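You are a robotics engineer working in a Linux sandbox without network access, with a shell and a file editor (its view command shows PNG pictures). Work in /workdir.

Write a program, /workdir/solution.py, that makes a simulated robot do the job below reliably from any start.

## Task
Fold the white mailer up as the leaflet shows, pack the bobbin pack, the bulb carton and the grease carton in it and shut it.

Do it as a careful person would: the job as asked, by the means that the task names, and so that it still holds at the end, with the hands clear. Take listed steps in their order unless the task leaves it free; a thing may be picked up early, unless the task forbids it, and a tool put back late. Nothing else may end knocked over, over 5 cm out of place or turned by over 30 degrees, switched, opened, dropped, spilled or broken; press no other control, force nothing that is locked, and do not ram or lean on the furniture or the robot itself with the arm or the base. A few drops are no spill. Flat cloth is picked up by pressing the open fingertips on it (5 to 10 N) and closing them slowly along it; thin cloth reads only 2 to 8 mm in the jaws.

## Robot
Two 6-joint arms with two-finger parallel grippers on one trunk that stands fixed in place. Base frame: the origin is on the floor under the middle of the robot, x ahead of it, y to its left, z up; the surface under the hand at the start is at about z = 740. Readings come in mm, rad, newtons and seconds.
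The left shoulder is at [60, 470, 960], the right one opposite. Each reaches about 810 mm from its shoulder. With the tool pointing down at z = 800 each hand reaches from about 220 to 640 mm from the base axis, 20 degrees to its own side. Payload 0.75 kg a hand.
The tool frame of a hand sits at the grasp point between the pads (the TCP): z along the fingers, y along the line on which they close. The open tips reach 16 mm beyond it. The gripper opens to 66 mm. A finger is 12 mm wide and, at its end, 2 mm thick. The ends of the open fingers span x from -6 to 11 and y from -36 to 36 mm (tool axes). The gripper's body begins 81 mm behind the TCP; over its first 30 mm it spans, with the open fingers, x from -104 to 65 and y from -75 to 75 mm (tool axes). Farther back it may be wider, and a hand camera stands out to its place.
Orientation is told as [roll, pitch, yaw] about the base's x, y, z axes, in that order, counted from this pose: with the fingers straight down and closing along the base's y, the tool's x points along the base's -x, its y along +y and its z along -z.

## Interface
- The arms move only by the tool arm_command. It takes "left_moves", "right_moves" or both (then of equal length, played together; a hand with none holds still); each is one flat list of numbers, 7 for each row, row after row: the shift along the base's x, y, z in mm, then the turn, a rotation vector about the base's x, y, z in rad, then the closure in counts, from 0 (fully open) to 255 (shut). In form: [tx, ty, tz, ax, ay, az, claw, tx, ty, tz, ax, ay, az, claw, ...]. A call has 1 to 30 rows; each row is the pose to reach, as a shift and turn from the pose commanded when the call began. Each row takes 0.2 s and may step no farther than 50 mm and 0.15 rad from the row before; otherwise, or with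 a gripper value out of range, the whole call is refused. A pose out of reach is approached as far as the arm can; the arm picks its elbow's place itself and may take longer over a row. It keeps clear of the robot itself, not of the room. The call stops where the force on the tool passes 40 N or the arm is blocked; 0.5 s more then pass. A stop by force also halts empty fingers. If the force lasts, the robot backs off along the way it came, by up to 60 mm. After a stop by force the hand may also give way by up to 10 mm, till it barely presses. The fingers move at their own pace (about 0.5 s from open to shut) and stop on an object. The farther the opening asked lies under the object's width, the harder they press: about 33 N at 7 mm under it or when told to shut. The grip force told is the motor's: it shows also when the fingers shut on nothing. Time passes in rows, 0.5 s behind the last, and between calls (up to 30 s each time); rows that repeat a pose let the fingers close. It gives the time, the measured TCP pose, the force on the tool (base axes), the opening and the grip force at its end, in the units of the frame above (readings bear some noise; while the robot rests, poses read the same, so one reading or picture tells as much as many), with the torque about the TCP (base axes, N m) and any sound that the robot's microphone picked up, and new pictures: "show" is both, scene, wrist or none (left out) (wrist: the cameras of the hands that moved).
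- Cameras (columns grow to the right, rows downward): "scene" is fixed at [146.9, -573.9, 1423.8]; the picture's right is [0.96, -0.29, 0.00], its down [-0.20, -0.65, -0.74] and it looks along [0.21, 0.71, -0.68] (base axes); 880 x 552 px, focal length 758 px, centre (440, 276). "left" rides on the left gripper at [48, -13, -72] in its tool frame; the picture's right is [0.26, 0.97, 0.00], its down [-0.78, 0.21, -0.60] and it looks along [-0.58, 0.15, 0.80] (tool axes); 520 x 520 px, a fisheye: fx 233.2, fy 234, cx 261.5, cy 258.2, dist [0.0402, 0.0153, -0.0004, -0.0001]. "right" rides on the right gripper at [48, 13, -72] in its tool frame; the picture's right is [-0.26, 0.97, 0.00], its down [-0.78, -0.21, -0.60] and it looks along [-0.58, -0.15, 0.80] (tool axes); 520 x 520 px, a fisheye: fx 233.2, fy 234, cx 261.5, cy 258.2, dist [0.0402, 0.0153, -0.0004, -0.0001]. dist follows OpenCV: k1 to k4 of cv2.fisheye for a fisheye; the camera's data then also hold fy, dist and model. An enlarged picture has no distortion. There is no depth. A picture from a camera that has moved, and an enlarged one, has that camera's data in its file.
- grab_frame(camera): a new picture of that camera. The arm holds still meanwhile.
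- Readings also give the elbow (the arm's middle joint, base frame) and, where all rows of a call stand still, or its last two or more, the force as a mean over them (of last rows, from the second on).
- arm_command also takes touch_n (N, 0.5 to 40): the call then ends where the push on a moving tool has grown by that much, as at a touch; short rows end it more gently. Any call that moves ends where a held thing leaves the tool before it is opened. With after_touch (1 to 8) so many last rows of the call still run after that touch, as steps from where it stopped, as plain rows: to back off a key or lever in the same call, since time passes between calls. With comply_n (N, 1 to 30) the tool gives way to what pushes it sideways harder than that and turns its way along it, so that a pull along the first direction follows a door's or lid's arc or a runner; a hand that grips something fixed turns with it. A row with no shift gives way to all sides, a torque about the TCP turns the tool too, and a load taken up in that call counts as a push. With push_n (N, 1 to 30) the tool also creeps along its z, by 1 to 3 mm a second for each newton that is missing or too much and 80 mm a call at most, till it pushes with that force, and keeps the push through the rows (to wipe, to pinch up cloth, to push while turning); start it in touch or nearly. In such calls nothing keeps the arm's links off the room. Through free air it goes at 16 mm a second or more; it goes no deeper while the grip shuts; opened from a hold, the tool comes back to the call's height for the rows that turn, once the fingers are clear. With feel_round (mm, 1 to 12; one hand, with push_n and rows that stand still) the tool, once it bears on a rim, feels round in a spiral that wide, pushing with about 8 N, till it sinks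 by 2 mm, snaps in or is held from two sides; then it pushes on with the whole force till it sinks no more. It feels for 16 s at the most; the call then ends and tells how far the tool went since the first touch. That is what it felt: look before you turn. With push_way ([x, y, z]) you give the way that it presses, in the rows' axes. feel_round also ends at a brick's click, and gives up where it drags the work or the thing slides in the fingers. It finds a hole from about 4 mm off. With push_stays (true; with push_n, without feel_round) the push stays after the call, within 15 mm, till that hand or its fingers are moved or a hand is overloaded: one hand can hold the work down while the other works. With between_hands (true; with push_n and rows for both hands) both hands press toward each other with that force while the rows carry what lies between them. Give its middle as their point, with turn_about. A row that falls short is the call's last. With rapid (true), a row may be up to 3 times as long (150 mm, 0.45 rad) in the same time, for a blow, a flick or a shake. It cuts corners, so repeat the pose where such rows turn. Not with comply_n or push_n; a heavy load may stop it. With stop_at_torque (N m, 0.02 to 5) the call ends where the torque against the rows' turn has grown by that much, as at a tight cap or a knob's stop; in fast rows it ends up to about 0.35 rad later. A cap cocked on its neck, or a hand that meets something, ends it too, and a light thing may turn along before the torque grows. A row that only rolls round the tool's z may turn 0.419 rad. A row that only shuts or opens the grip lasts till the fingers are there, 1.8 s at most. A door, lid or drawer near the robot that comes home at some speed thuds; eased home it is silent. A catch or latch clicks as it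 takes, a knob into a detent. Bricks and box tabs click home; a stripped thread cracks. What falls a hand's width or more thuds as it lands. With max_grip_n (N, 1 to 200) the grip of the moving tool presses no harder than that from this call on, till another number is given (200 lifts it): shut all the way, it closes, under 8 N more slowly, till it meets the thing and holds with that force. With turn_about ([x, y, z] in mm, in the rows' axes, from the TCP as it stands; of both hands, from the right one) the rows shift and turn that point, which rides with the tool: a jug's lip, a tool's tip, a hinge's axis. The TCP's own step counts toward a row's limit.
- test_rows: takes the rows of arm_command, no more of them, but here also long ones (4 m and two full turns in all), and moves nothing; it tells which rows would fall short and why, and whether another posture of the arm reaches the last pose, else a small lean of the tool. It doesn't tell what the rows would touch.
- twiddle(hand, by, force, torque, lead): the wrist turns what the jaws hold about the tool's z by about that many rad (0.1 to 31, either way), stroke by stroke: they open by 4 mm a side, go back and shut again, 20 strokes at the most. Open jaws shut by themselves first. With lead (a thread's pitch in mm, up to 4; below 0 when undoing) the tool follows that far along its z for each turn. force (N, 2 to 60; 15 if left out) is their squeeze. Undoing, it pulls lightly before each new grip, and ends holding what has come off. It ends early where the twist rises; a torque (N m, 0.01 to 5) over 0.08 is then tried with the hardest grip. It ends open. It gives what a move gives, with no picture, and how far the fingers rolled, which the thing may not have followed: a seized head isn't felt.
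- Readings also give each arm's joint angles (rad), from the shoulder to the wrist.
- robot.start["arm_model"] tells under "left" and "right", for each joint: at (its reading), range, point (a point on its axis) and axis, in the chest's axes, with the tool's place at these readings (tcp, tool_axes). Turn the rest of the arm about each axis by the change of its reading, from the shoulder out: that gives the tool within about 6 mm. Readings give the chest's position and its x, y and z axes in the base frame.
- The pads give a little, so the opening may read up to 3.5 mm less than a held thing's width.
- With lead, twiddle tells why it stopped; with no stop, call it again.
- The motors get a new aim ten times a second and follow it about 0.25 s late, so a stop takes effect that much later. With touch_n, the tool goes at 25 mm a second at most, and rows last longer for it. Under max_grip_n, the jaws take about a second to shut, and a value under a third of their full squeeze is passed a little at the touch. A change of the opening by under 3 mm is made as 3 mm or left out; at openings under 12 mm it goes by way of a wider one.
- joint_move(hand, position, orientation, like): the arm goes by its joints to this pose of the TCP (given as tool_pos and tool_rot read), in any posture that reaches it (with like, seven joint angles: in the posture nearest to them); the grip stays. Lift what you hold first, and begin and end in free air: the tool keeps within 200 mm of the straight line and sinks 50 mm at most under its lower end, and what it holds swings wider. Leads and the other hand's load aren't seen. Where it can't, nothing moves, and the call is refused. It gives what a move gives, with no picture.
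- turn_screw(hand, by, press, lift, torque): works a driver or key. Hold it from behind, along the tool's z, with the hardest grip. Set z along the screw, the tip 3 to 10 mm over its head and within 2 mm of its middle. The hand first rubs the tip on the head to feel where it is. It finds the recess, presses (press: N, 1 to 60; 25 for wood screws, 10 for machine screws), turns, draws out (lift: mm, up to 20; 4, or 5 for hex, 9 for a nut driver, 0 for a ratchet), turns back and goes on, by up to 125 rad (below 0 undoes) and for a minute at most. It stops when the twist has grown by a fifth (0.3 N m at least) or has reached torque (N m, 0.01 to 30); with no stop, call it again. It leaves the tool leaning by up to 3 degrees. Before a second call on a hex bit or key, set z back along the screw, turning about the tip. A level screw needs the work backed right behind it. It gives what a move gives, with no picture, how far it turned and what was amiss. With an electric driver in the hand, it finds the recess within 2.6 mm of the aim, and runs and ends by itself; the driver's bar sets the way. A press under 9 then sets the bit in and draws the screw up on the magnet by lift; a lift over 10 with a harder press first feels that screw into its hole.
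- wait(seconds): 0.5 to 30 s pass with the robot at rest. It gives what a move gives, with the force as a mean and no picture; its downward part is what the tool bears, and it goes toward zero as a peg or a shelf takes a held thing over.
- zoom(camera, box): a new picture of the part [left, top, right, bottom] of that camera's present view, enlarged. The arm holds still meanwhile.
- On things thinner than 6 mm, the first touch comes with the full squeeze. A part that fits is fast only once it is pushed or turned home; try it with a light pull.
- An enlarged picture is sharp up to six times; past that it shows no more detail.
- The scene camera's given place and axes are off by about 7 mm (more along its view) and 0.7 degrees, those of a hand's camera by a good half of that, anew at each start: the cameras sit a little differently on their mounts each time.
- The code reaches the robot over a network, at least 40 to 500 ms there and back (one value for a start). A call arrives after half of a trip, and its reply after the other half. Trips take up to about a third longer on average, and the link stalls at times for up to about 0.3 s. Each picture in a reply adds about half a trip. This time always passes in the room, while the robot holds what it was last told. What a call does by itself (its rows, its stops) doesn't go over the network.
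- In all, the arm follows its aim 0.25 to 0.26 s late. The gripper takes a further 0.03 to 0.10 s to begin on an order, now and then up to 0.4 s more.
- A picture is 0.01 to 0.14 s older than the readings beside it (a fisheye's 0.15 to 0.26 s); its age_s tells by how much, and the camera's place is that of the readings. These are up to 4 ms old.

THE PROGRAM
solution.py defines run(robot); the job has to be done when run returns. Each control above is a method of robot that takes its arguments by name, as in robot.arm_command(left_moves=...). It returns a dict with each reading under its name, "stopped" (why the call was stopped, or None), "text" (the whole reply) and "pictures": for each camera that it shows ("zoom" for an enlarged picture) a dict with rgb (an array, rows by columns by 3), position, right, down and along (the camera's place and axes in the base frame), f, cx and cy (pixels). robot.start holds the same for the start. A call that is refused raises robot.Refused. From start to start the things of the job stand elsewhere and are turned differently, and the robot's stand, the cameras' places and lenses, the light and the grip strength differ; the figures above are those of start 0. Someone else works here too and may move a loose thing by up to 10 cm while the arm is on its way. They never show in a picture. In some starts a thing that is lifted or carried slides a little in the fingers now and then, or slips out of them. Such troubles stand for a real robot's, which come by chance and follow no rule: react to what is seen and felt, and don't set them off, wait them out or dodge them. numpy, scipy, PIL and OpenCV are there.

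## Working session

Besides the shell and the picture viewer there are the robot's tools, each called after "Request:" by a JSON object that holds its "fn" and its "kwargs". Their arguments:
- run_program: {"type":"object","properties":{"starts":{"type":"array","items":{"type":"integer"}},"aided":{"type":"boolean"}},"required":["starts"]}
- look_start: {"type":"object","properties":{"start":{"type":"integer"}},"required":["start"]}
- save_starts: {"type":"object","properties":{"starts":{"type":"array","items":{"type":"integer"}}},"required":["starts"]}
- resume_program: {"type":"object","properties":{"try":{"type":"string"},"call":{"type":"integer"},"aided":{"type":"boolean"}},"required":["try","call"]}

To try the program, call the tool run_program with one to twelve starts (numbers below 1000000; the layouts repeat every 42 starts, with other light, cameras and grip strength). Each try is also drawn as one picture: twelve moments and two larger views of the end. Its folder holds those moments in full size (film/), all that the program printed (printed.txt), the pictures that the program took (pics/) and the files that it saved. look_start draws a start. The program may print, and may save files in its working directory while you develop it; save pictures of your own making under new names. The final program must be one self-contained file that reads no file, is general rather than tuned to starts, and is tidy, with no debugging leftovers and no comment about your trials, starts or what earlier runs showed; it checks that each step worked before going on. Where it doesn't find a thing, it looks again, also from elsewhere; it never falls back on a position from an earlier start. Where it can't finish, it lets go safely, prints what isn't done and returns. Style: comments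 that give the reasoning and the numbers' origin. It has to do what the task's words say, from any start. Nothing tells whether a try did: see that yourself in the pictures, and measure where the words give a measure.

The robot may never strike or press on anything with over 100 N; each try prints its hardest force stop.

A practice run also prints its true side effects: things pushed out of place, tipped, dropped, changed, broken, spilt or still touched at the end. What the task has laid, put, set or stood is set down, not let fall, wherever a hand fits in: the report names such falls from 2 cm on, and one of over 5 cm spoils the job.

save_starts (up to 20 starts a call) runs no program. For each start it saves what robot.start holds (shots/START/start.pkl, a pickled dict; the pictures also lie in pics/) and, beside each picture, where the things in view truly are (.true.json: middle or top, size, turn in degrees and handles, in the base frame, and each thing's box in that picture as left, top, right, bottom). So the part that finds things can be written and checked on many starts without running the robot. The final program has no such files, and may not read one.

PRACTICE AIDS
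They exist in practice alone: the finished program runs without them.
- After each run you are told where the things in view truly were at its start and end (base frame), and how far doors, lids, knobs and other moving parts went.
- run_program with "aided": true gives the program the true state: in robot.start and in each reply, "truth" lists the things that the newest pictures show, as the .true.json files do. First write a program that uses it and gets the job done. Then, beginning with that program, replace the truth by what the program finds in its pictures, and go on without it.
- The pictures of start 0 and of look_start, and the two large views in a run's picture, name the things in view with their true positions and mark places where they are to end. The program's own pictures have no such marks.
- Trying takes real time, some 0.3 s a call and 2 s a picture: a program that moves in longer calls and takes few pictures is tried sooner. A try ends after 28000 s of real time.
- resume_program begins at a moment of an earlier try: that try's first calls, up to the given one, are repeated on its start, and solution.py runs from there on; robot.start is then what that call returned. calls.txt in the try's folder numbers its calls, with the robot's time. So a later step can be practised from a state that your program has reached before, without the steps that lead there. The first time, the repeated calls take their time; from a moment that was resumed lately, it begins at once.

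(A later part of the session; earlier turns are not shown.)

```bash
cd /workdir && sed -n 1,330p src/p7_job.py
```

```text
# ---------------------------------------------------------------- the job

EARS_SITE = vec(383, 107, -90)
WALL_SITES = {RIGHT: vec(371, 109, -90), LEFT: vec(385, 60, -85)}
PACKING_SITES = [vec(362, 58, -56), vec(345, 75, -45), vec(385, 45, -70), vec(360, 20, -90), vec(380, 120, -90)]
ASIDE_SITES = [vec(385, 200, -90), vec(345, 10, -90), vec(345, 280, -90)]
LID_SITE = vec(380, 15, -86)
HANDOVER_SITE = vec(375, 105, -90)

STEADY = leaning(5, 31, 185)
FRONT_STROKE = [(35, -101, 10, -90, 9, 0, 30), (35, -87, 8, -90, 9, 0, 30), (35, -76, 21, -90, 9, 0, 30),
                (35, -64, 32, -90, 9, 0, 30), (35, -52, 39, -101, 10, 0, 30), (35, -40, 44, -110, 12, 0, 30),
                (35, -27, 44, -116, 13, 0, 30), (35, -17, 40, -121, 15, 0, 30), (35, -9, 34, -125, 17, 0, 30),
                (35, -3, 24, -125, 17, 0, 30)]
EAR_STROKES = {
    ("back ear", LEFT): [(114, 86, 10, 0, 40, -24, 0), (116, 73, 10, 0, 40, -24, 0), (117, 49, 14, -15, 40, -39, 0),
                         (103, 29, 18, -15, 40, -39, 0), (83, 21, 20, -15, 50, -63, 0), (68, 23, 20, -15, 50, -63, 0),
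                         (54, 31, 19, -25, 50, -73, 0)],
    ("front ear", LEFT): [(114, -82, 11, -20, 40, -129, 0), (114, -68, 11, -20, 40, -129, 0),
                          (112, -43, 13, -20, 40, -129, 0), (101, -28, 15, -20, 40, -129, 0),
                          (85, -21, 17, -15, 40, -124, 0), (70, -22, 17, -15, 40, -124, 0),
                          (55, -30, 17, -15, 40, -124, 0)],
    ("back ear", RIGHT): [(119, 84, 11, 13, 38, -20, 0), (121, 67, 12, 13, 38, -20, 0), (120, 46, 14, 6, 38, -16, 0),
                          (106, 26, 19, -1, 40, -12, 0), (86, 19, 21, -7, 44, -16, 0), (66, 22, 21, -11, 50, -24, 0),
                          (52, 30, 19, -14, 54, -30, 0)],
    ("front ear", RIGHT): [(106, -62, 13, -60, 8, 30, 46), (106, -46, 13, -60, 8, 30, 30), (100, -30, 16, -45, 8, 45, 30),
                           (85, -19, 18, -30, 9, 60, 30), (68, -18, 19, -15, 10, 75, 30), (54, -23, 19, 0, 12, 88, 30),
                           (39, -31, 19, 20, 16, 92, 30)],
}
WALL_STROKE = [(208, -15, 32, 6, 46, 0, 0), (175, -15, 38, 6, 46, 0, 0), (152, -15, 52, 7, 42, 10, 0),
               (135, -18, 64, 6, 33, 35, 0), (135, -29, 62, 0, 22, 70, 58), (110, -20, 62, -11, 15, 90, 58),
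               (94, -20, 53, -23, 15, 90, 58), (66, -20, 48, -40, 15, 90, 45), (67, -20, 39, -51, 14, 90, 42),
               (69, -20, 25, -70, 12, 90, 35), (72, -20, 12, -90, 11, 90, 30)]
SLOTS = {"bobbin pack": (2, 0), "bulb carton": (42, -10), "grease carton": (-42, 11)}
OPEN_BOX = {name: 90 for name in HINGES if name not in ("lid", "flap", ("wing", LEFT), ("wing", RIGHT))}
LOCKED = {"outer": 90, "top": 87, "inner": 93, "front ear": 90, "back ear": 90}
WING_RISE, WING_SPAN = 38, 43.4
LID_HINGE, LID_LENGTH = vec(0, 54, 54.5), 104.5
FIRM, SLIM = (-22, 22, 45), (46, 32, 68)


BACK_LIFT = [(36, -69, 70, 52, 37, 242), (55, -69, 67, 55, 30, 246), (75, -69, 60, 54, 24, 249),
             (90, -69, 54, 49, 23, 250), (130, -69, 38, 38, 33, 251)]
BACK_PRESS = [(45, -65, 45, 52, 42, 238), (62, -65, 50, 47, 33, 240), (75, -50, 54, 38, 25, 255), (85, 0, 55, 30, 20, 260),
              (95, 25, 54, 30, 24, 255), (110, 25, 53, 24, 40, 250), (125, 20, 52, 20, 50, 250), (160, 5, 46, 18, 72, 265)]


def wing_finger(radius, angle, up=0, spread=66, gap=0):
    """The outer of two fingers `spread` apart on a circle round the flat lid's left wing crease."""
    rot = leaning(180, 9, -90)
    return vec(-72.3 - radius * cos(angle), 165, radius * sin(angle) + up) - across(rot, -X) * spread / 2, rot, gap


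def back_push(table, angle, force=0):
    """Shut fingertips behind the back wall; the hand slants so that lid, wings and table stay clear of it."""
    angles, *columns = zip(*table)
    x, radius, slant, rise, roll = (np.interp(angle, angles, column) for column in columns)
    tip = vec(x, 54, CARD / 2) + radius * spoke(angle) + 4 * spoke(angle - 90)
    return tip, pointing(sin(slant) * X - cos(slant) * spoke(rise), X) @ about(Z, roll), 0, force * spoke(angle + 100)


def crest(side, grip, gap=0, lid=0, flap=0, push=0):
    """The pinch on the tuck flap, from one side, with lid and flap folded so far."""
    x, radius, lean = grip
    crease, folded = LID_HINGE + LID_LENGTH * spoke(90 + lid), about(X, lid + flap)
    return crease + folded @ (side * x, 0, radius), folded @ pointing(-vec(side * sin(lean), 0, cos(lean)), Z), gap, -push * Z


def slot_goal(box, carton, up):
    """The held carton so far above its place in the box; at the side walls the hand tilts away from them."""
    x, tilt = SLOTS[carton.name]
    height = CARD + carton.size[2] - BITE + abs(sin(tilt)) * carton.size[0] / 2 + 1
    return box.goal(vec(x + 0.008 * tilt * up, 4, height + up), about(Y, tilt) @ leaning(-90, PACKING_LEAN, 90), 0)


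def wing_hold(side, wing, back, gap=0):
    """The pinch on a wing of the raised lid, with wing and back wall folded so far."""
    out, tipped = vec(side * cos(wing), -sin(wing), 0), about(X, back - 90)
    tip = vec(side * 72.3, 0, 112) + 16 * out
    return 54 * Y + tipped @ tip, tipped @ pointing(-out * cos(WING_RISE) - Z * sin(WING_RISE), Z), gap


def wing_push(side, angle, force=0):
    """One finger behind an upright lid's wing; the gap narrows so that the other finger misses the lid."""
    azimuth = np.interp(angle, (0, 120), (28, 0))
    rot = pointing(-vec(side * cos(azimuth) * cos(25), sin(azimuth) * cos(25), sin(25)), Z)
    normal = vec(side * sin(angle), cos(angle), 0)
    tip = vec(side * 72.3, 54, 107) + np.interp(angle, (0, 70), (30, 33)) * vec(side * cos(angle), -sin(angle), 0) + 1.5 * normal
    gap = min(46, 55.5 - tip[1] + np.interp(angle, (100, 135), (12, 0))) if angle > 60 else 46
    return tip + gap / 2 * across(rot, Y), rot, gap, -force * np.interp(angle, (-10, 10, 110, 140), (0, 1, 1, 0)) * normal


def straddle(lid, flap, force=0):
    """One finger on the lid and one on the flap, astride their crease."""
    crease = LID_HINGE - 12 * X + LID_LENGTH * spoke(90 + lid)
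    on_lid = crease - 18 * spoke(90 + lid) + 1.5 * spoke(lid)
    on_flap = crease + 27 * spoke(90 + lid + flap) + 1.5 * spoke(lid + flap)
    rot = pointing(np.cross(unit(on_lid - on_flap), X) - np.tan(np.radians(10)) * X, X)
    return (on_lid + on_flap) / 2, rot, np.linalg.norm(on_lid - on_flap), force * spoke(lid + flap + 180)


def backstop(y, force=0):
    return vec(-12, y, 42), leaning(146, 61, 235), 0, -force * Y


def lid_press(lid, gap=46, lean=-12, force=0):
    """The back finger on the lid, 20 mm from the flap's crease."""
    rot = pointing(-vec(0.18, -np.tan(np.radians(lean)), 1), X)
    tip = LID_HINGE - 10 * X + (LID_LENGTH - 20) * spoke(90 + lid) + 1.5 * spoke(lid)
    return tip - gap / 2 * across(rot, Y), rot, gap, -force * Z


class Job(Hands):
    """The leaflet's steps."""

    def __init__(self, robot):
        super().__init__(robot)
        self.locked, self.laid_out = [], False

    def insist(self, step, *args, loose=(), tries=4):
        """Do a step. Where it goes wrong, get clear, see how things stand (`loose` names the creases in doubt), and redo it."""
        self.sure = {name: angle for name, angle in self.sure.items() if name not in loose}
        for attempt in range(tries):
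            try:
                if attempt:
                    self.get_clear()
                if attempt and self.sittings:
                    self.review(dict.fromkeys(loose, 15))
                if attempt and self.laid_out and len(self.locked) < 2:
                    self.clear_ground()
                return step(*args)
            except Unfinished as trouble:
                if attempt == tries - 1:
                    raise
                print(f"Trying again: {trouble}.")

    def review(self, loose):
        """While its lid hangs out behind, the blank can tip over onto it; if it is not found lying, press it back."""
        try:
            super().review(loose)
        except Unfinished:
            if not 15 < self.box.folds["back"] < 55:
                raise
            above = (vec(126, 0, 90), STEADY, 66)
            self.fly("right", above)
            self.go("right", raised(above, -84), pace=5, touching=True)
            self.unhold("right", 60)
            super().review(loose)

    def lay_out(self):
        """Choose where each fold is made, clear the cartons from there and bring the blank to the first place."""
        self.back_site = vec(max(315, self.table.front + 45), 120, -86)
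        self.front_site = vec(max(398, self.table.front + 120), 118, -93)
        self.wing_site = vec(self.back_site[0], 115, -88)
        while self.table.before_leaflet(self.box.at(self.wing_site).outline()).min() < 16:
            self.wing_site[0] -= 2
        self.box = self.box.at(self.box.site - (0, 0, 360 * np.round((self.box.site[2] + 90) / 360)))
        self.clear_ground()
        self.centre_blank()
        self.box = Mailer(*self.box.site)
        self.sittings.append((self.box, []))
        self.portray()
        self.find_cartons(CARTONS)
        self.clear_ground()
        self.laid_out = True

    def clear_ground(self):
        def handy(carton):
            return self.packer(carton, Mailer(*PACKING_SITES[0], OPEN_BOX))[0] > 2

        for _ in range(10):
            free = self.free_ground()
            crowding = [name for room, name in sorted((free(c.cloud()).min(), n) for n, c in self.cartons.items()) if room < -6]
            plans = chain((self.plan_shift(name, free, handy, self.box) for name in crowding),
                          (self.plan_haul(name, self.box) for name in crowding))
            plan = next(filter(None, plans), None)
            if not plan:
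                return
            plan()

    def centre_blank(self):
        self.withdraw("right")
        self.drag("left", [((x, 0), leaning(0, 0, camera)) for x in (-110, 110, -168, 168) for camera in (0, 180, 25, -25, 155, 205)],
                  self.wing_site)

    def free_ground(self):
        """A function: how far points lie from the ground that the blank and the hands will sweep."""
        sites = [*self.route(self.wing_site), *np.linspace(self.wing_site, self.front_site, 5)]
        swept = cKDTree(np.vstack([self.box.at(site).cloud()[::2] for site in sites]))
        near, far = self.wing_site[0], self.front_site[0]

        def free(points):
            beyond = np.maximum(near - points[..., 0], points[..., 0] - far)
            edge = 110 - np.interp(beyond, (65, 85, 115, 135), (212, 165, 165, 132))
            beside = np.maximum(edge - points[..., 1], points[..., 0] - far - 215)
            return np.minimum(swept.query(points, distance_upper_bound=100)[0] - 14, beside)
        return free

    def steady(self, force, spot=(126, 0), favour=None):
        return self.hold("right", spot, STEADY, force, favour)

    def slide(self, site):
        self.drag("right", [((124, 0), STEADY)], site)

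    def nip_wing(self):
        """Raise the left wing by the friction of a fingertip that bears on its cut edge."""
        arm = self.arms["left"]

        def height():
            return (self.at("left") + across(self.axes("left"), -X) * arm.width / 2)[2]

        outside = WING_SPAN + 6
        self.go("left", wing_finger(outside, 0, 14, 66, 66))
        self.settle("left", wing_finger(outside, 0, 9, 66, 66))
        heights = []
        for up in range(0, -19, -3):          # down till the table stops the finger
            self.go("left", wing_finger(outside, 0, up, 66, 66), pace=3, touching=True)
            heights.append(height())
            if len(heights) > 2 and heights[-3] - heights[-1] < 1.2:
                break
        for _ in range(2):
            self.go("left", *[wing_finger(outside, 0, up)] * 2, touching=True, max_grip_n=4.5)
        radius = WING_SPAN + 2
        self.go("left", wing_finger(radius, 0, up), pace=1.2, touching=True)
        while height() < heights[-1] + 4 and up < 16:
            up, radius = up + 1.5, max(radius - 0.8, WING_SPAN - 5)
            self.go("left", wing_finger(radius, 0, up), touching=True)
        angles = np.linspace(np.degrees(up / WING_SPAN) + 5, 50, 8)
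        self.go("left", *[wing_finger(WING_SPAN - 5, angle) for angle in angles], pace=3, touching=True)
        self.go("left", *[wing_finger(WING_SPAN - 5, 50, 0, 66, 66)] * 2, wing_finger(WING_SPAN + 8, 25, 0, 50, 50),
                wing_finger(WING_SPAN + 8, 5, 0, 40, 40), max_grip_n=200)
        self.expect({("wing", LEFT): 28})
        self.see(*HANDS, loose={("wing", LEFT): 20})

    def take_wing(self):
        """Pin the lid, get a finger under its left wing, stand the wing up and pinch it."""
        self.fly("left", wing_finger(WING_SPAN + 6, 0, 60, 66, 66))
        self.see("left")
        (spot, held, _), = self.choose("right", [[posed((50, 120, 12, a, 32, a + 180, 66))] for a in (0, -12, -25)], enough=8)
        self.hold("right", spot[:2], held, 22)
        self.see(*HANDS)
        for _ in range(3):
            if self.box.folds["wing", LEFT] < 12:
                self.nip_wing()
        self.require(("wing", LEFT), 12)
        self.go("left", wing_finger(WING_SPAN + 8, 5, 0, 40, 40))
        self.go("left", *[wing_finger(42, angle, -down, 40, 40) for angle, down in
                          ((25, 13), (35, 13), (45, 13), (60, 14), (75, 17), (90, 22))], pace=6, touching=True)
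        self.go("left", *[self.wing_pinch(0, gap) for gap in (20, 0, 0)], pace=6, touching=True)
        self.expect({("wing", LEFT): 90})

    @staticmethod
    def wing_pinch(back, gap=0):
        rise = np.interp(back, (0, 45, 80, 100), (90, 125, 135, 138))
        tip = vec(-72.3, 54, CARD / 2) + 114 * spoke(back) + 16.5 * spoke(back + 90)
        return tip, pointing(-spoke(rise), spoke(rise + 90)), gap

    def start_back_wall(self):
        """Swing lid and back wall up by the wing, far enough for fingers to get behind the wall."""
        if self.box.folds["back"] > 28:
            return
        self.centre_blank()
        self.take_wing()
        self.unhold("right", 14)
        goal, = self.choose("right", [[posed((45, y, 14, a, 32, 180, 0))] for y, a in ((-15, -20), (-10, -10), (-5, 0))])
        self.fly("right", goal)
        pressed = raised(goal, -11)
        self.go("right", pressed, (*pressed, -22 * Z), pace=4, touching=True)
        self.go("left", *[self.wing_pinch(angle) for angle in np.linspace(0, 96, 16)], pace=12, touching=True, max_grip_n=18)
        self.robot.wait(seconds=15)
        opened = self.wing_pinch(96, 40)
        self.go("left", opened, opened, backed(opened, 40), max_grip_n=200)
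        self.expect({"back": 41, ("wing", LEFT): 52})
        self.unhold("right", 20)
        self.fly("left", posed((190, 20, 150, 0, 20, -90, 66), LEFT))
        self.see(*HANDS, loose={"back": 15, "lid": 8, ("wing", LEFT): 15})
        self.require("back", 28)

    def nip_front_wall(self):
        """One finger pins the bottom, the other bears on the wall's cut edge; the hand then rolls over the first."""
        middle, force = vec(24, -78, 0), 22
        self.fly("left", (middle + 60 * Z, leaning(0, 0, 0), 66))
        self.see(*HANDS)
        rot = self.hold("left", middle[:2], about(-X, -2.6) @ leaning(0, 0, 0), force, favour=Y)
        outer = across(rot, -Y)
        pin = middle + 1.5 * Z - 33 * outer

        def rolled(angle, gap, push):
            return pin + about(-X, angle) @ outer * 30.5, about(-X, angle) @ rot, gap, -push * Z

        self.go("left", *[rolled(0, 0, force)] * 4, touching=True, max_grip_n=8)
        self.go("left", *[rolled(angle, 0, force) for angle in np.linspace(4, 42, 11)], pace=3, touching=True)
        eased = min(66, self.arms["left"].width + 4)
        self.go("left", *[rolled(42, eased, force)] * 3, rolled(42, eased, 0), touching=True)
        self.go("left", backed(rolled(42, eased, 0), 20), pace=6, touching=True)
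        self.go("left", (middle + (0, -12, 45), rot, 66), pace=12, max_grip_n=200)
        self.expect({"front": 22})
        self.see(*HANDS, loose={"front": 15})

    def front_wall(self):
        self.slide(self.front_site)
        self.steady(28, favour=-Y)
        for _ in range(4):
            if self.box.folds["front"] < 12:
                self.nip_front_wall()
        self.require("front", 12)
        stroke = [posed(row) for row in FRONT_STROKE]
        first = np.searchsorted((40, 40, 62), self.box.folds["front"])        # the first pose outside the wall
        if first:
            self.fly("left", raised(stroke[first], 55))
        else:
            self.fly("left", raised(stroke[0], 27))
        self.go("left", stroke[first])
        self.go("left", *stroke[first + 1:], pace=6, touching=True)
        self.robot.wait(seconds=15)
        self.go("left", *[raised(goal, 3) for goal in stroke[:3:-1]], raised(stroke[2], 55), pace=10)
        self.expect({"front": 85, ("front ear", LEFT): -8, ("front ear", RIGHT): -8})
        self.see(*HANDS, loose={"front": 15})
        self.unhold("right", 20)
        self.require("front", 72)

    def lift_back_wall(self):
        if self.box.folds["back"] > 54:
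            return
        self.withdraw("left")
        self.slide(self.back_site)
        self.steady(30, (122, 0))
        start = back_push(BACK_LIFT, 33)
```

```bash
cd /workdir && sed -n 331,660p src/p7_job.py; cat src/p8_run.py
```

```text
        self.fly("left", (start[0] + (-90, 18, 32), *start[1:3]))
        self.see(*HANDS)
        self.go("left", start)
        for a, b in ((40, 70), (75, 95), (100, 115), (120, 135)):
            self.go("left", *[back_push(BACK_LIFT, angle) for angle in np.linspace(a, b, 4)], pace=8, touching=True)
        self.robot.wait(seconds=10)
        end = back_push(BACK_LIFT, 55)
        self.go("left", *[back_push(BACK_LIFT, angle) for angle in np.linspace(120, 55, 6)], (end[0] + (-90, 18, 32), *end[1:3]), pace=15)
        self.expect({"back": 70})
        self.see(*HANDS, loose={"back": 15})
        self.unhold("right", 14)
        self.require("back", 54)

    def press_back_wall(self):
        self.slide(self.back_site)
        self.steady(30, (150, 0))
        start = back_push(BACK_LIFT, 55)
        self.fly("left", (start[0] + (-90, 18, 32), *start[1:3]))
        self.see(*HANDS)
        first = min(self.box.folds["back"] - 4, 85)
        self.go("left", back_push(BACK_PRESS, min(first, 62)))
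        self.go("left", *[back_push(BACK_PRESS, angle, np.interp(angle, (110, 150), (0, 13))) for angle in np.linspace(66, 150, 15)],
                pace=8, touching=True)
        self.robot.wait(seconds=20)
        self.go("left", *[back_push(BACK_PRESS, angle) for angle in np.linspace(140, 80, 10)], pace=15)
        end = back_push(BACK_PRESS, 78)
        self.go("left", (end[0] + (-60, 12, 21), *end[1:3]))
        self.expect({"back": 88, ("wing", LEFT): 42, ("back ear", LEFT): -10, ("back ear", RIGHT): -10})
        self.fly("left", raised(posed(EAR_STROKES["back ear", LEFT][0], LEFT), 70))
        self.see(*HANDS, loose={"back": 12, "front": 8, ("back ear", LEFT): 10, ("back ear", RIGHT): 10})
        self.unhold("right", 20)
        self.require("back", 76)

    def ear(self, name):
        side = name[1]
        hand, stroke = hand_of(side), [posed(row, side) for row in EAR_STROKES[name]]
        self.fly(hand, backed(stroke[0], 60))
        self.see(*HANDS)
        self.go(hand, backed(stroke[0], 60), stroke[0])
        self.go(hand, *stroke[1:], pace=6, touching=True)
        self.robot.wait(seconds=8)
        self.go(hand, *stroke[-2:2:-1], backed(stroke[3], 60), pace=10)
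        self.expect({name: 80})
        self.see(*HANDS, loose={name: 15})
        self.require(name, 62)

    def ears(self, side):
        if side == LEFT:
            self.withdraw("left")
            self.slide(EARS_SITE)
            self.steady(26)
        else:
            self.slide(EARS_SITE)
            self.hold("left", (-125, 0), leaning(175, 28, -5), 25)
        for name in (("back ear", side), ("front ear", side)):
            if self.box.folds[name] < 62:
                self.ear(name)
        self.unhold(hand_of(-side))

    def square_lid(self, side):
        """Set the wing flat and the back wall upright: a leaning wall tilts its ear up into the side wall's way."""
        hand = hand_of(side)
        wing, back = min(self.box.folds["wing", side], 26), self.box.folds["back"] + self.box.folds["lid"] / 2
        self.bear(self.handle(push=12))
        opened = wing_hold(side, wing, back, 56)
        self.fly(hand, backed(opened, 60))
        self.go(hand, opened, *[wing_hold(side, wing, back)] * 3, pace=12, touching=True, max_grip_n=200)
        if wing > 3:
            self.go(hand, *[wing_hold(side, angle, 90) for angle in np.linspace(wing, -16, 5)], pace=10, touching=True)
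            self.robot.wait(seconds=4)
        opened = wing_hold(side, 0, 93, 40)
        self.go(hand, *[wing_hold(side, 0, 93)] * 3, pace=6, touching=True)
        self.go(hand, opened, opened, backed(opened, 60), pace=12)
        self.expect({"back": 89, ("wing", side): 0})
        self.see(hand, loose={("wing", side): 10, "back": 5})
        self.bear(self.handle())

    def roll_wall(self, side):
        hand, other = hand_of(side), hand_of(-side)
        stroke = [posed(row, side) for row in WALL_STROKE]
        self.carry(WALL_SITES[side], 8)
        self.fly(hand, posed((235, -15, 90, *WALL_STROKE[0][3:]), side))
        self.see(hand)
        self.bear(self.handle(up=12, roll=12))
        self.go(hand, posed((225, -15, 60, *WALL_STROKE[0][3:]), side), stroke[0])
        self.go(hand, stroke[1], pace=5, touching=True)
        self.rig.move(**{hand: [self.box.goal(*stroke[2])] * 2,
                         other: [self.box.goal(*self.handle(up=2)), self.box.goal(*self.handle(push=12))]},
                      pace=5, touching=True)
        if not self.has_card(other) or self.at(other)[2] > self.handle()[0][2] + 6:
            raise Unfinished("the front wall has slid in the fingers")
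        self.go(hand, *stroke[3:6], pace=6, touching=True)
        self.go(hand, *stroke[6:], pace=6, touching=True)
        self.expect({("outer", side): 90, ("top", side): 88, ("inner", side): 92})

    def lock_wall(self, side):
        hand, arm, clicks = hand_of(side), self.arms[hand_of(side)], self.rig.clicks
        for height in (12, 16, 19, 22, 25):
            pinch = posed((80, -20, height, -90, 11, 90, 0), side)
            self.go(hand, *[pinch] * 4, touching=True, max_grip_n=15)
            if arm.width < 11:
                break
        if arm.width < 6.5:
            raise Unfinished("the side wall has not rolled over its ears")
        tip, rot = self.at(hand), pinch[1]
        for force, grip in ((5, 15), (15, 15), (25, 15), (31, 15), (18, 8)):
            if self.rig.clicks == clicks and self.at(hand)[2] > tip[2] - 2.5:
                self.go(hand, *[(tip, rot, 0, -force * Z)] * 4, touching=True, max_grip_n=grip)
        self.go(hand, (tip, rot, 0), touching=True)
        self.go(hand, (tip, rot, 30), (tip, rot, 30), backed((tip, rot, 30), 60), pace=10, max_grip_n=200)
        top = posed((76, -18, 57, 0, 0, 50, 0), side)
        self.go(hand, raised(top, 25), raised(top, 9))
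        self.settle(hand, raised(top, 9), within=1.5)
        self.go(hand, (*top, -25 * Z), touching=True)
        self.go(hand, top, raised(top, 35))
        if self.rig.clicks == clicks:
            self.expect({("outer", side): 50, ("top", side): 37, ("inner", side): 68})
            raise Unfinished("the side wall's tabs have not clicked")
        self.locked.append(side)
        self.sure.update({(part, side): angle for part, angle in LOCKED.items()})
        if len(self.locked) == 2:
            self.sure.update({"front": 89.5, "back": 90, "lid": 0, "flap": 0, ("wing", LEFT): 0, ("wing", RIGHT): 0})

    def side_wall(self, side):
        if side in self.locked:
            return
        self.withdraw(hand_of(side))
        self.grab(-side)
        for name in (("back ear", side), ("front ear", side)):
            if self.box.folds[name] < 75 and self.box.folds["outer", side] < 15:
                self.carry(EARS_SITE)
                self.ear(name)
        self.square_lid(side)
        self.roll_wall(side)
        self.lock_wall(side)
        if side == LEFT:
            self.withdraw("left")
            self.carry(PACKING_SITES[0])
        self.let_go()

    def move_box(self, site):
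        """Carry the box by its front wall; where neither hand can go the whole way, each takes a part."""
        rooms = {side: self.gauge(hand_of(side), ["mailer", "partner"]) for side in (RIGHT, LEFT)}

        def ease(side, end):
            goals = [self.box.at(at).goal(*posed(HANDLE, side)) for at in np.linspace(self.box.site, end, 4)]
            return min(10, self.ease(hand_of(side), goals, rooms[side]))

        for end in [site] if max(ease(side, site) for side in rooms) > 3 else [HANDOVER_SITE, site]:
            if np.abs((self.box.site - end) / (8, 10, 3)).max() > 1:
                side = max(rooms, key=lambda side: ease(side, end))
                self.withdraw(hand_of(-side))
                self.grab(side)
                self.carry(end, 3)
                self.let_go()

    def packer(self, carton, box):
        """The room, hand and grasp with which a carton is best taken to its slot in a box."""
        options = []
        for hand in HANDS[::-1]:
            room = self.gauge(hand, [carton.name, "partner"], mailer=box)
            reach = self.ease(hand, [slot_goal(box, carton, up) for up in (0, 80)], lambda q, gap: 99)
            options += [(min(3, reach, self.grasp_ease(hand, carton, grasp, room)), hand, grasp)
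                        for grasp in ((PACKING_LEAN, 1, 1), (PACKING_LEAN, -1, 1))]
        return max(options, key=lambda option: option[0])

    def make_way(self, name):
        """Move the box, or else the carton, so that a hand can take the one to the other."""
        others = cKDTree(np.vstack([carton.cloud() for carton in self.cartons.values()]))

        def passable(site):
            way = np.vstack([self.low_outline(self.box.at(between)) for between in np.linspace(self.box.site, site, 6)[1:]])
            return self.table.margin(self.low_outline(self.box.at(site))).min() > 0 and others.query(way)[0].min() > 8

        for site in filter(passable, PACKING_SITES):
            if self.packer(self.cartons[name], self.box.at(site))[0] > 1:
                return self.move_box(site)
        packing = self.box.at(PACKING_SITES[0])
        for site in [self.box.site, *filter(passable, ASIDE_SITES)]:
            box = self.box.at(site)
            near = cKDTree(np.vstack([packing.cloud(), box.cloud()])[:, :2])
            reach = np.linalg.norm(vec(*self.cartons[name][1:3]) - HANDY_SPOT)

            def free(points):
                nearer = max(reach, 150) - np.linalg.norm(points[..., :2] - HANDY_SPOT, axis=-1)
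                return np.minimum(near.query(points[..., :2])[0] - 45, nearer)

            plan = (self.plan_shift(name, free, lambda there: self.packer(there, packing)[0] > 2, box)
                    or self.plan_haul(name, box))
            if plan:
                self.move_box(site)
                return plan()
        raise Unfinished(f"the {name} lies where no hand can take it")

    def pack(self, name):
        for _ in range(10):
            ease, hand, grasp = self.packer(self.cartons[name], self.box)
            corners = self.box.local(self.cartons[name].world(CUBE))
            astray = SLOTS[name][1] == 0 and np.abs(corners[:, 0]).max() > 37 and ease > -1
            if (np.abs(corners.mean(0)[:2]) < (70, 46)).all() and not astray:
                del self.cartons[name]
                return
            if ease < -1:
                self.make_way(name)
                continue
            self.give_way(hand)
            self.travel(hand, slot_goal(self.box, self.cartons[name], 80)._replace(gap=66))
            self.see(hand)
            if self.pick(hand, name, grasp):
                self.put(*(slot_goal(self.box, self.cartons[name], up) for up in (70, 0)))
                self.find_cartons([name], [self.rig.look(hand)])
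        raise Unfinished(f"the {name} is not packed")

    def take_flap(self, side, grip):
        """Pinch the tuck flap as it stands, set it and the lid upright, and press the box down by it."""
        hand, folds = hand_of(side), self.box.folds
        self.fly(hand, backed(crest(side, grip, 48, folds["lid"], folds["flap"]), 60))
        self.see(*HANDS)
        lid, flap = self.box.folds["lid"], self.box.folds["flap"]
        opened = crest(side, grip, 48, lid, flap)
        self.go(hand, backed(opened, 45), opened, pace=10, max_grip_n=200)
        self.settle(hand, opened)
        self.go(hand, *[crest(side, grip, 0, lid, flap)] * 4, crest(side, grip, push=6), pace=8, touching=True)
        if not self.has_card(hand):
            raise Unfinished("the tuck flap is not between the fingers")
        self.expect({"lid": 0, "flap": 0})

    def leave_flap(self, side, grip, lid=0, flap=0):
        hand, opened = hand_of(side), crest(side, grip, 30, lid, flap)
        self.go(hand, crest(side, grip, 0, lid, flap), touching=True)
        self.go(hand, opened, opened, backed(opened, 100), pace=12)

    def fold_wing(self, side):
        self.move_box(LID_SITE)
        hand, start, aside = hand_of(side), wing_push(side, -35), vec(side, 0, 0.3)
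        self.fly(hand, (start[0] + 80 * aside, *start[1:3]))
        self.take_flap(-side, FIRM)
        self.go(hand, (start[0] + 50 * aside, *start[1:3]), start)
        self.see(hand)
        self.sweep({hand: [wing_push(side, angle, 4) for angle in np.linspace(-20, 146, 18)]})
        self.robot.wait(seconds=15)
        end = wing_push(side, 72)
        self.go(hand, *[wing_push(side, angle) for angle in np.linspace(146, 72, 7)], (end[0] + 100 * aside, *end[1:3]), pace=10)
        self.expect({("wing", side): 87})
        self.see(hand, loose={("wing", side): 12})
        self.leave_flap(-side, FIRM)
        self.require(("wing", side), 76)

    def prefold(self):
        if self.box.folds["lid"] < 12:
            self.move_box(LID_SITE)
        self.fly("left", (vec(-190, 90, 110), backstop(0)[1], 0))
        self.take_flap(RIGHT, SLIM)
        self.go("right", *[crest(RIGHT, SLIM, 0, 10 * t, 102 * t, 5) for t in np.linspace(0, 1, 11)], pace=6, touching=True)
        self.robot.wait(seconds=15)
        self.sweep({"right": [crest(RIGHT, SLIM, 0, 10 + 38 * t, 102 - 44 * t, 3) for t in np.linspace(0, 1, 9)]})
        self.robot.wait(seconds=10)
        self.go("right", *[crest(RIGHT, SLIM, 0, 48 - 20 * t, 58) for t in np.linspace(0, 1, 5)], pace=6, touching=True)
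        self.leave_flap(RIGHT, SLIM, 28, 58)
        self.expect({"lid": 28, "flap": 58})
        self.see(*HANDS, loose={"lid": 10, "flap": 12})
        self.require("lid", 15)
        self.require("flap", 48)

    def tuck(self):
        lid, flap = self.box.folds["lid"], self.box.folds["flap"]
        self.fly("left", (vec(-98, 87, 63), *backstop(0)[1:3]))
        self.go("left", backstop(67))
        self.settle("left", backstop(67))
        self.go("left", backstop(54), pace=3, touching=True)
        self.see(*HANDS)
        behind = self.at("left")[1]
        first = straddle(58, flap + 3)

        def lowering(angle):
            return first[0] + LID_LENGTH * (spoke(90 + angle) - spoke(148)), *first[1:3]

        self.fly("right", (lowering(lid)[0] + (20, 0, 36), *first[1:3]))
        self.see("right")
        self.go("right", raised(lowering(lid), 12))
        self.sweep({"right": [lowering(angle) for angle in np.linspace(lid, 58, 6)]})
        marks = [(58, flap + 3), (57, 75), (57, 95), (57, 112), (58, 113), (65, 111), (73, 105)]
        path = [(*at, np.interp(at[1], (50, 110), (0, 5))) for a, b in zip(marks, marks[1:]) for at in np.linspace(a, b, 4)[1:]]
        self.sweep({"right": [straddle(*at) for at in path], "left": [backstop(behind, at[2]) for at in path]}, pace=5)
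        self.rig.move(left=self.box.goal(*backstop(behind)), right=self.box.goal(*lid_press(73, 36, 25)), pace=4, touching=True)
        self.go("left", backstop(behind + 5), (vec(-68, 75, 54), *backstop(0)[1:3]))
        self.go("right", lid_press(74, 46, 5), lid_press(75), pace=4, touching=True)

    def shut(self):
        if self.box.folds["lid"] < 64:       # lower than that, only a flap that is inside holds it down
            if self.box.folds["flap"] < 48:
                self.prefold()
            self.tuck()
        else:
            self.fly("right", raised(lid_press(self.box.folds["lid"]), 30))
            self.see("right")
        for angle, force in ((80, 2), (85, 2), (90, 2), (91, 5), (91, 10), (91, 15)):
            self.go("right", lid_press(angle, force=force), pace=4, touching=True)
            short = self.at("right")[2] - lid_press(90)[0][2]
            if self.at("right")[2] - lid_press(angle)[0][2] > 12:
                break
        else:
            self.robot.wait(seconds=20)
        lid = 90 - np.degrees(max(short, 0) / (LID_LENGTH - 20))
        self.go("right", lid_press(lid), raised(lid_press(lid), 50), pace=6)
        self.expect({"lid": lid, "flap": 180 - lid})
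        self.see(*HANDS, loose={"lid": 8})
        self.require("lid", 86)
        if lid < 86:
            raise Unfinished("the lid does not go down")

    def steps(self):
        """What is to be done, in order: its name, the method with its arguments, and the creases that it bends."""
        yield "finding the things", (self.survey,), []
        yield "laying the blank out", (self.lay_out,), []
        yield "starting the back wall", (self.start_back_wall,), [("wing", LEFT), "back"]
        yield "the front wall", (self.front_wall,), ["front"]
        yield "lifting the back wall", (self.lift_back_wall,), ["back"]
        yield "the back wall", (self.press_back_wall,), ["back"]
        for side in (LEFT, RIGHT):
            yield f"the {hand_of(side)} ears", (self.ears, side), [("back ear", side), ("front ear", side)]
        for side in (RIGHT, LEFT):
            yield f"the {hand_of(side)} side wall", (self.side_wall, side), [(part, side) for part in LOCKED]
        for name in SLOTS:
            yield f"packing the {name}", (self.pack, name), []
        for side in (RIGHT, LEFT):
            yield f"the lid's {hand_of(side)} wing", (self.fold_wing, side), [("wing", side)]
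        yield "creasing the tuck flap", (self.prefold,), ["lid", "flap"]
        yield "shutting the lid", (self.shut,), ["lid", "flap"]


def run(robot):
    job = Job(robot)
    steps = list(job.steps())
    try:
        while steps:
            _, step, creases = steps[0]
            job.insist(*step, loose=creases)
            steps.pop(0)
        print("The mailer is folded, packed and shut.")
    except Unfinished as trouble:
        print(f"Stopped: {trouble}. Not done: {', '.join(name for name, *_ in steps)}.")
        job.get_clear()
    for hand in HANDS:
        with suppress(Unfinished):
            job.withdraw(hand)
```

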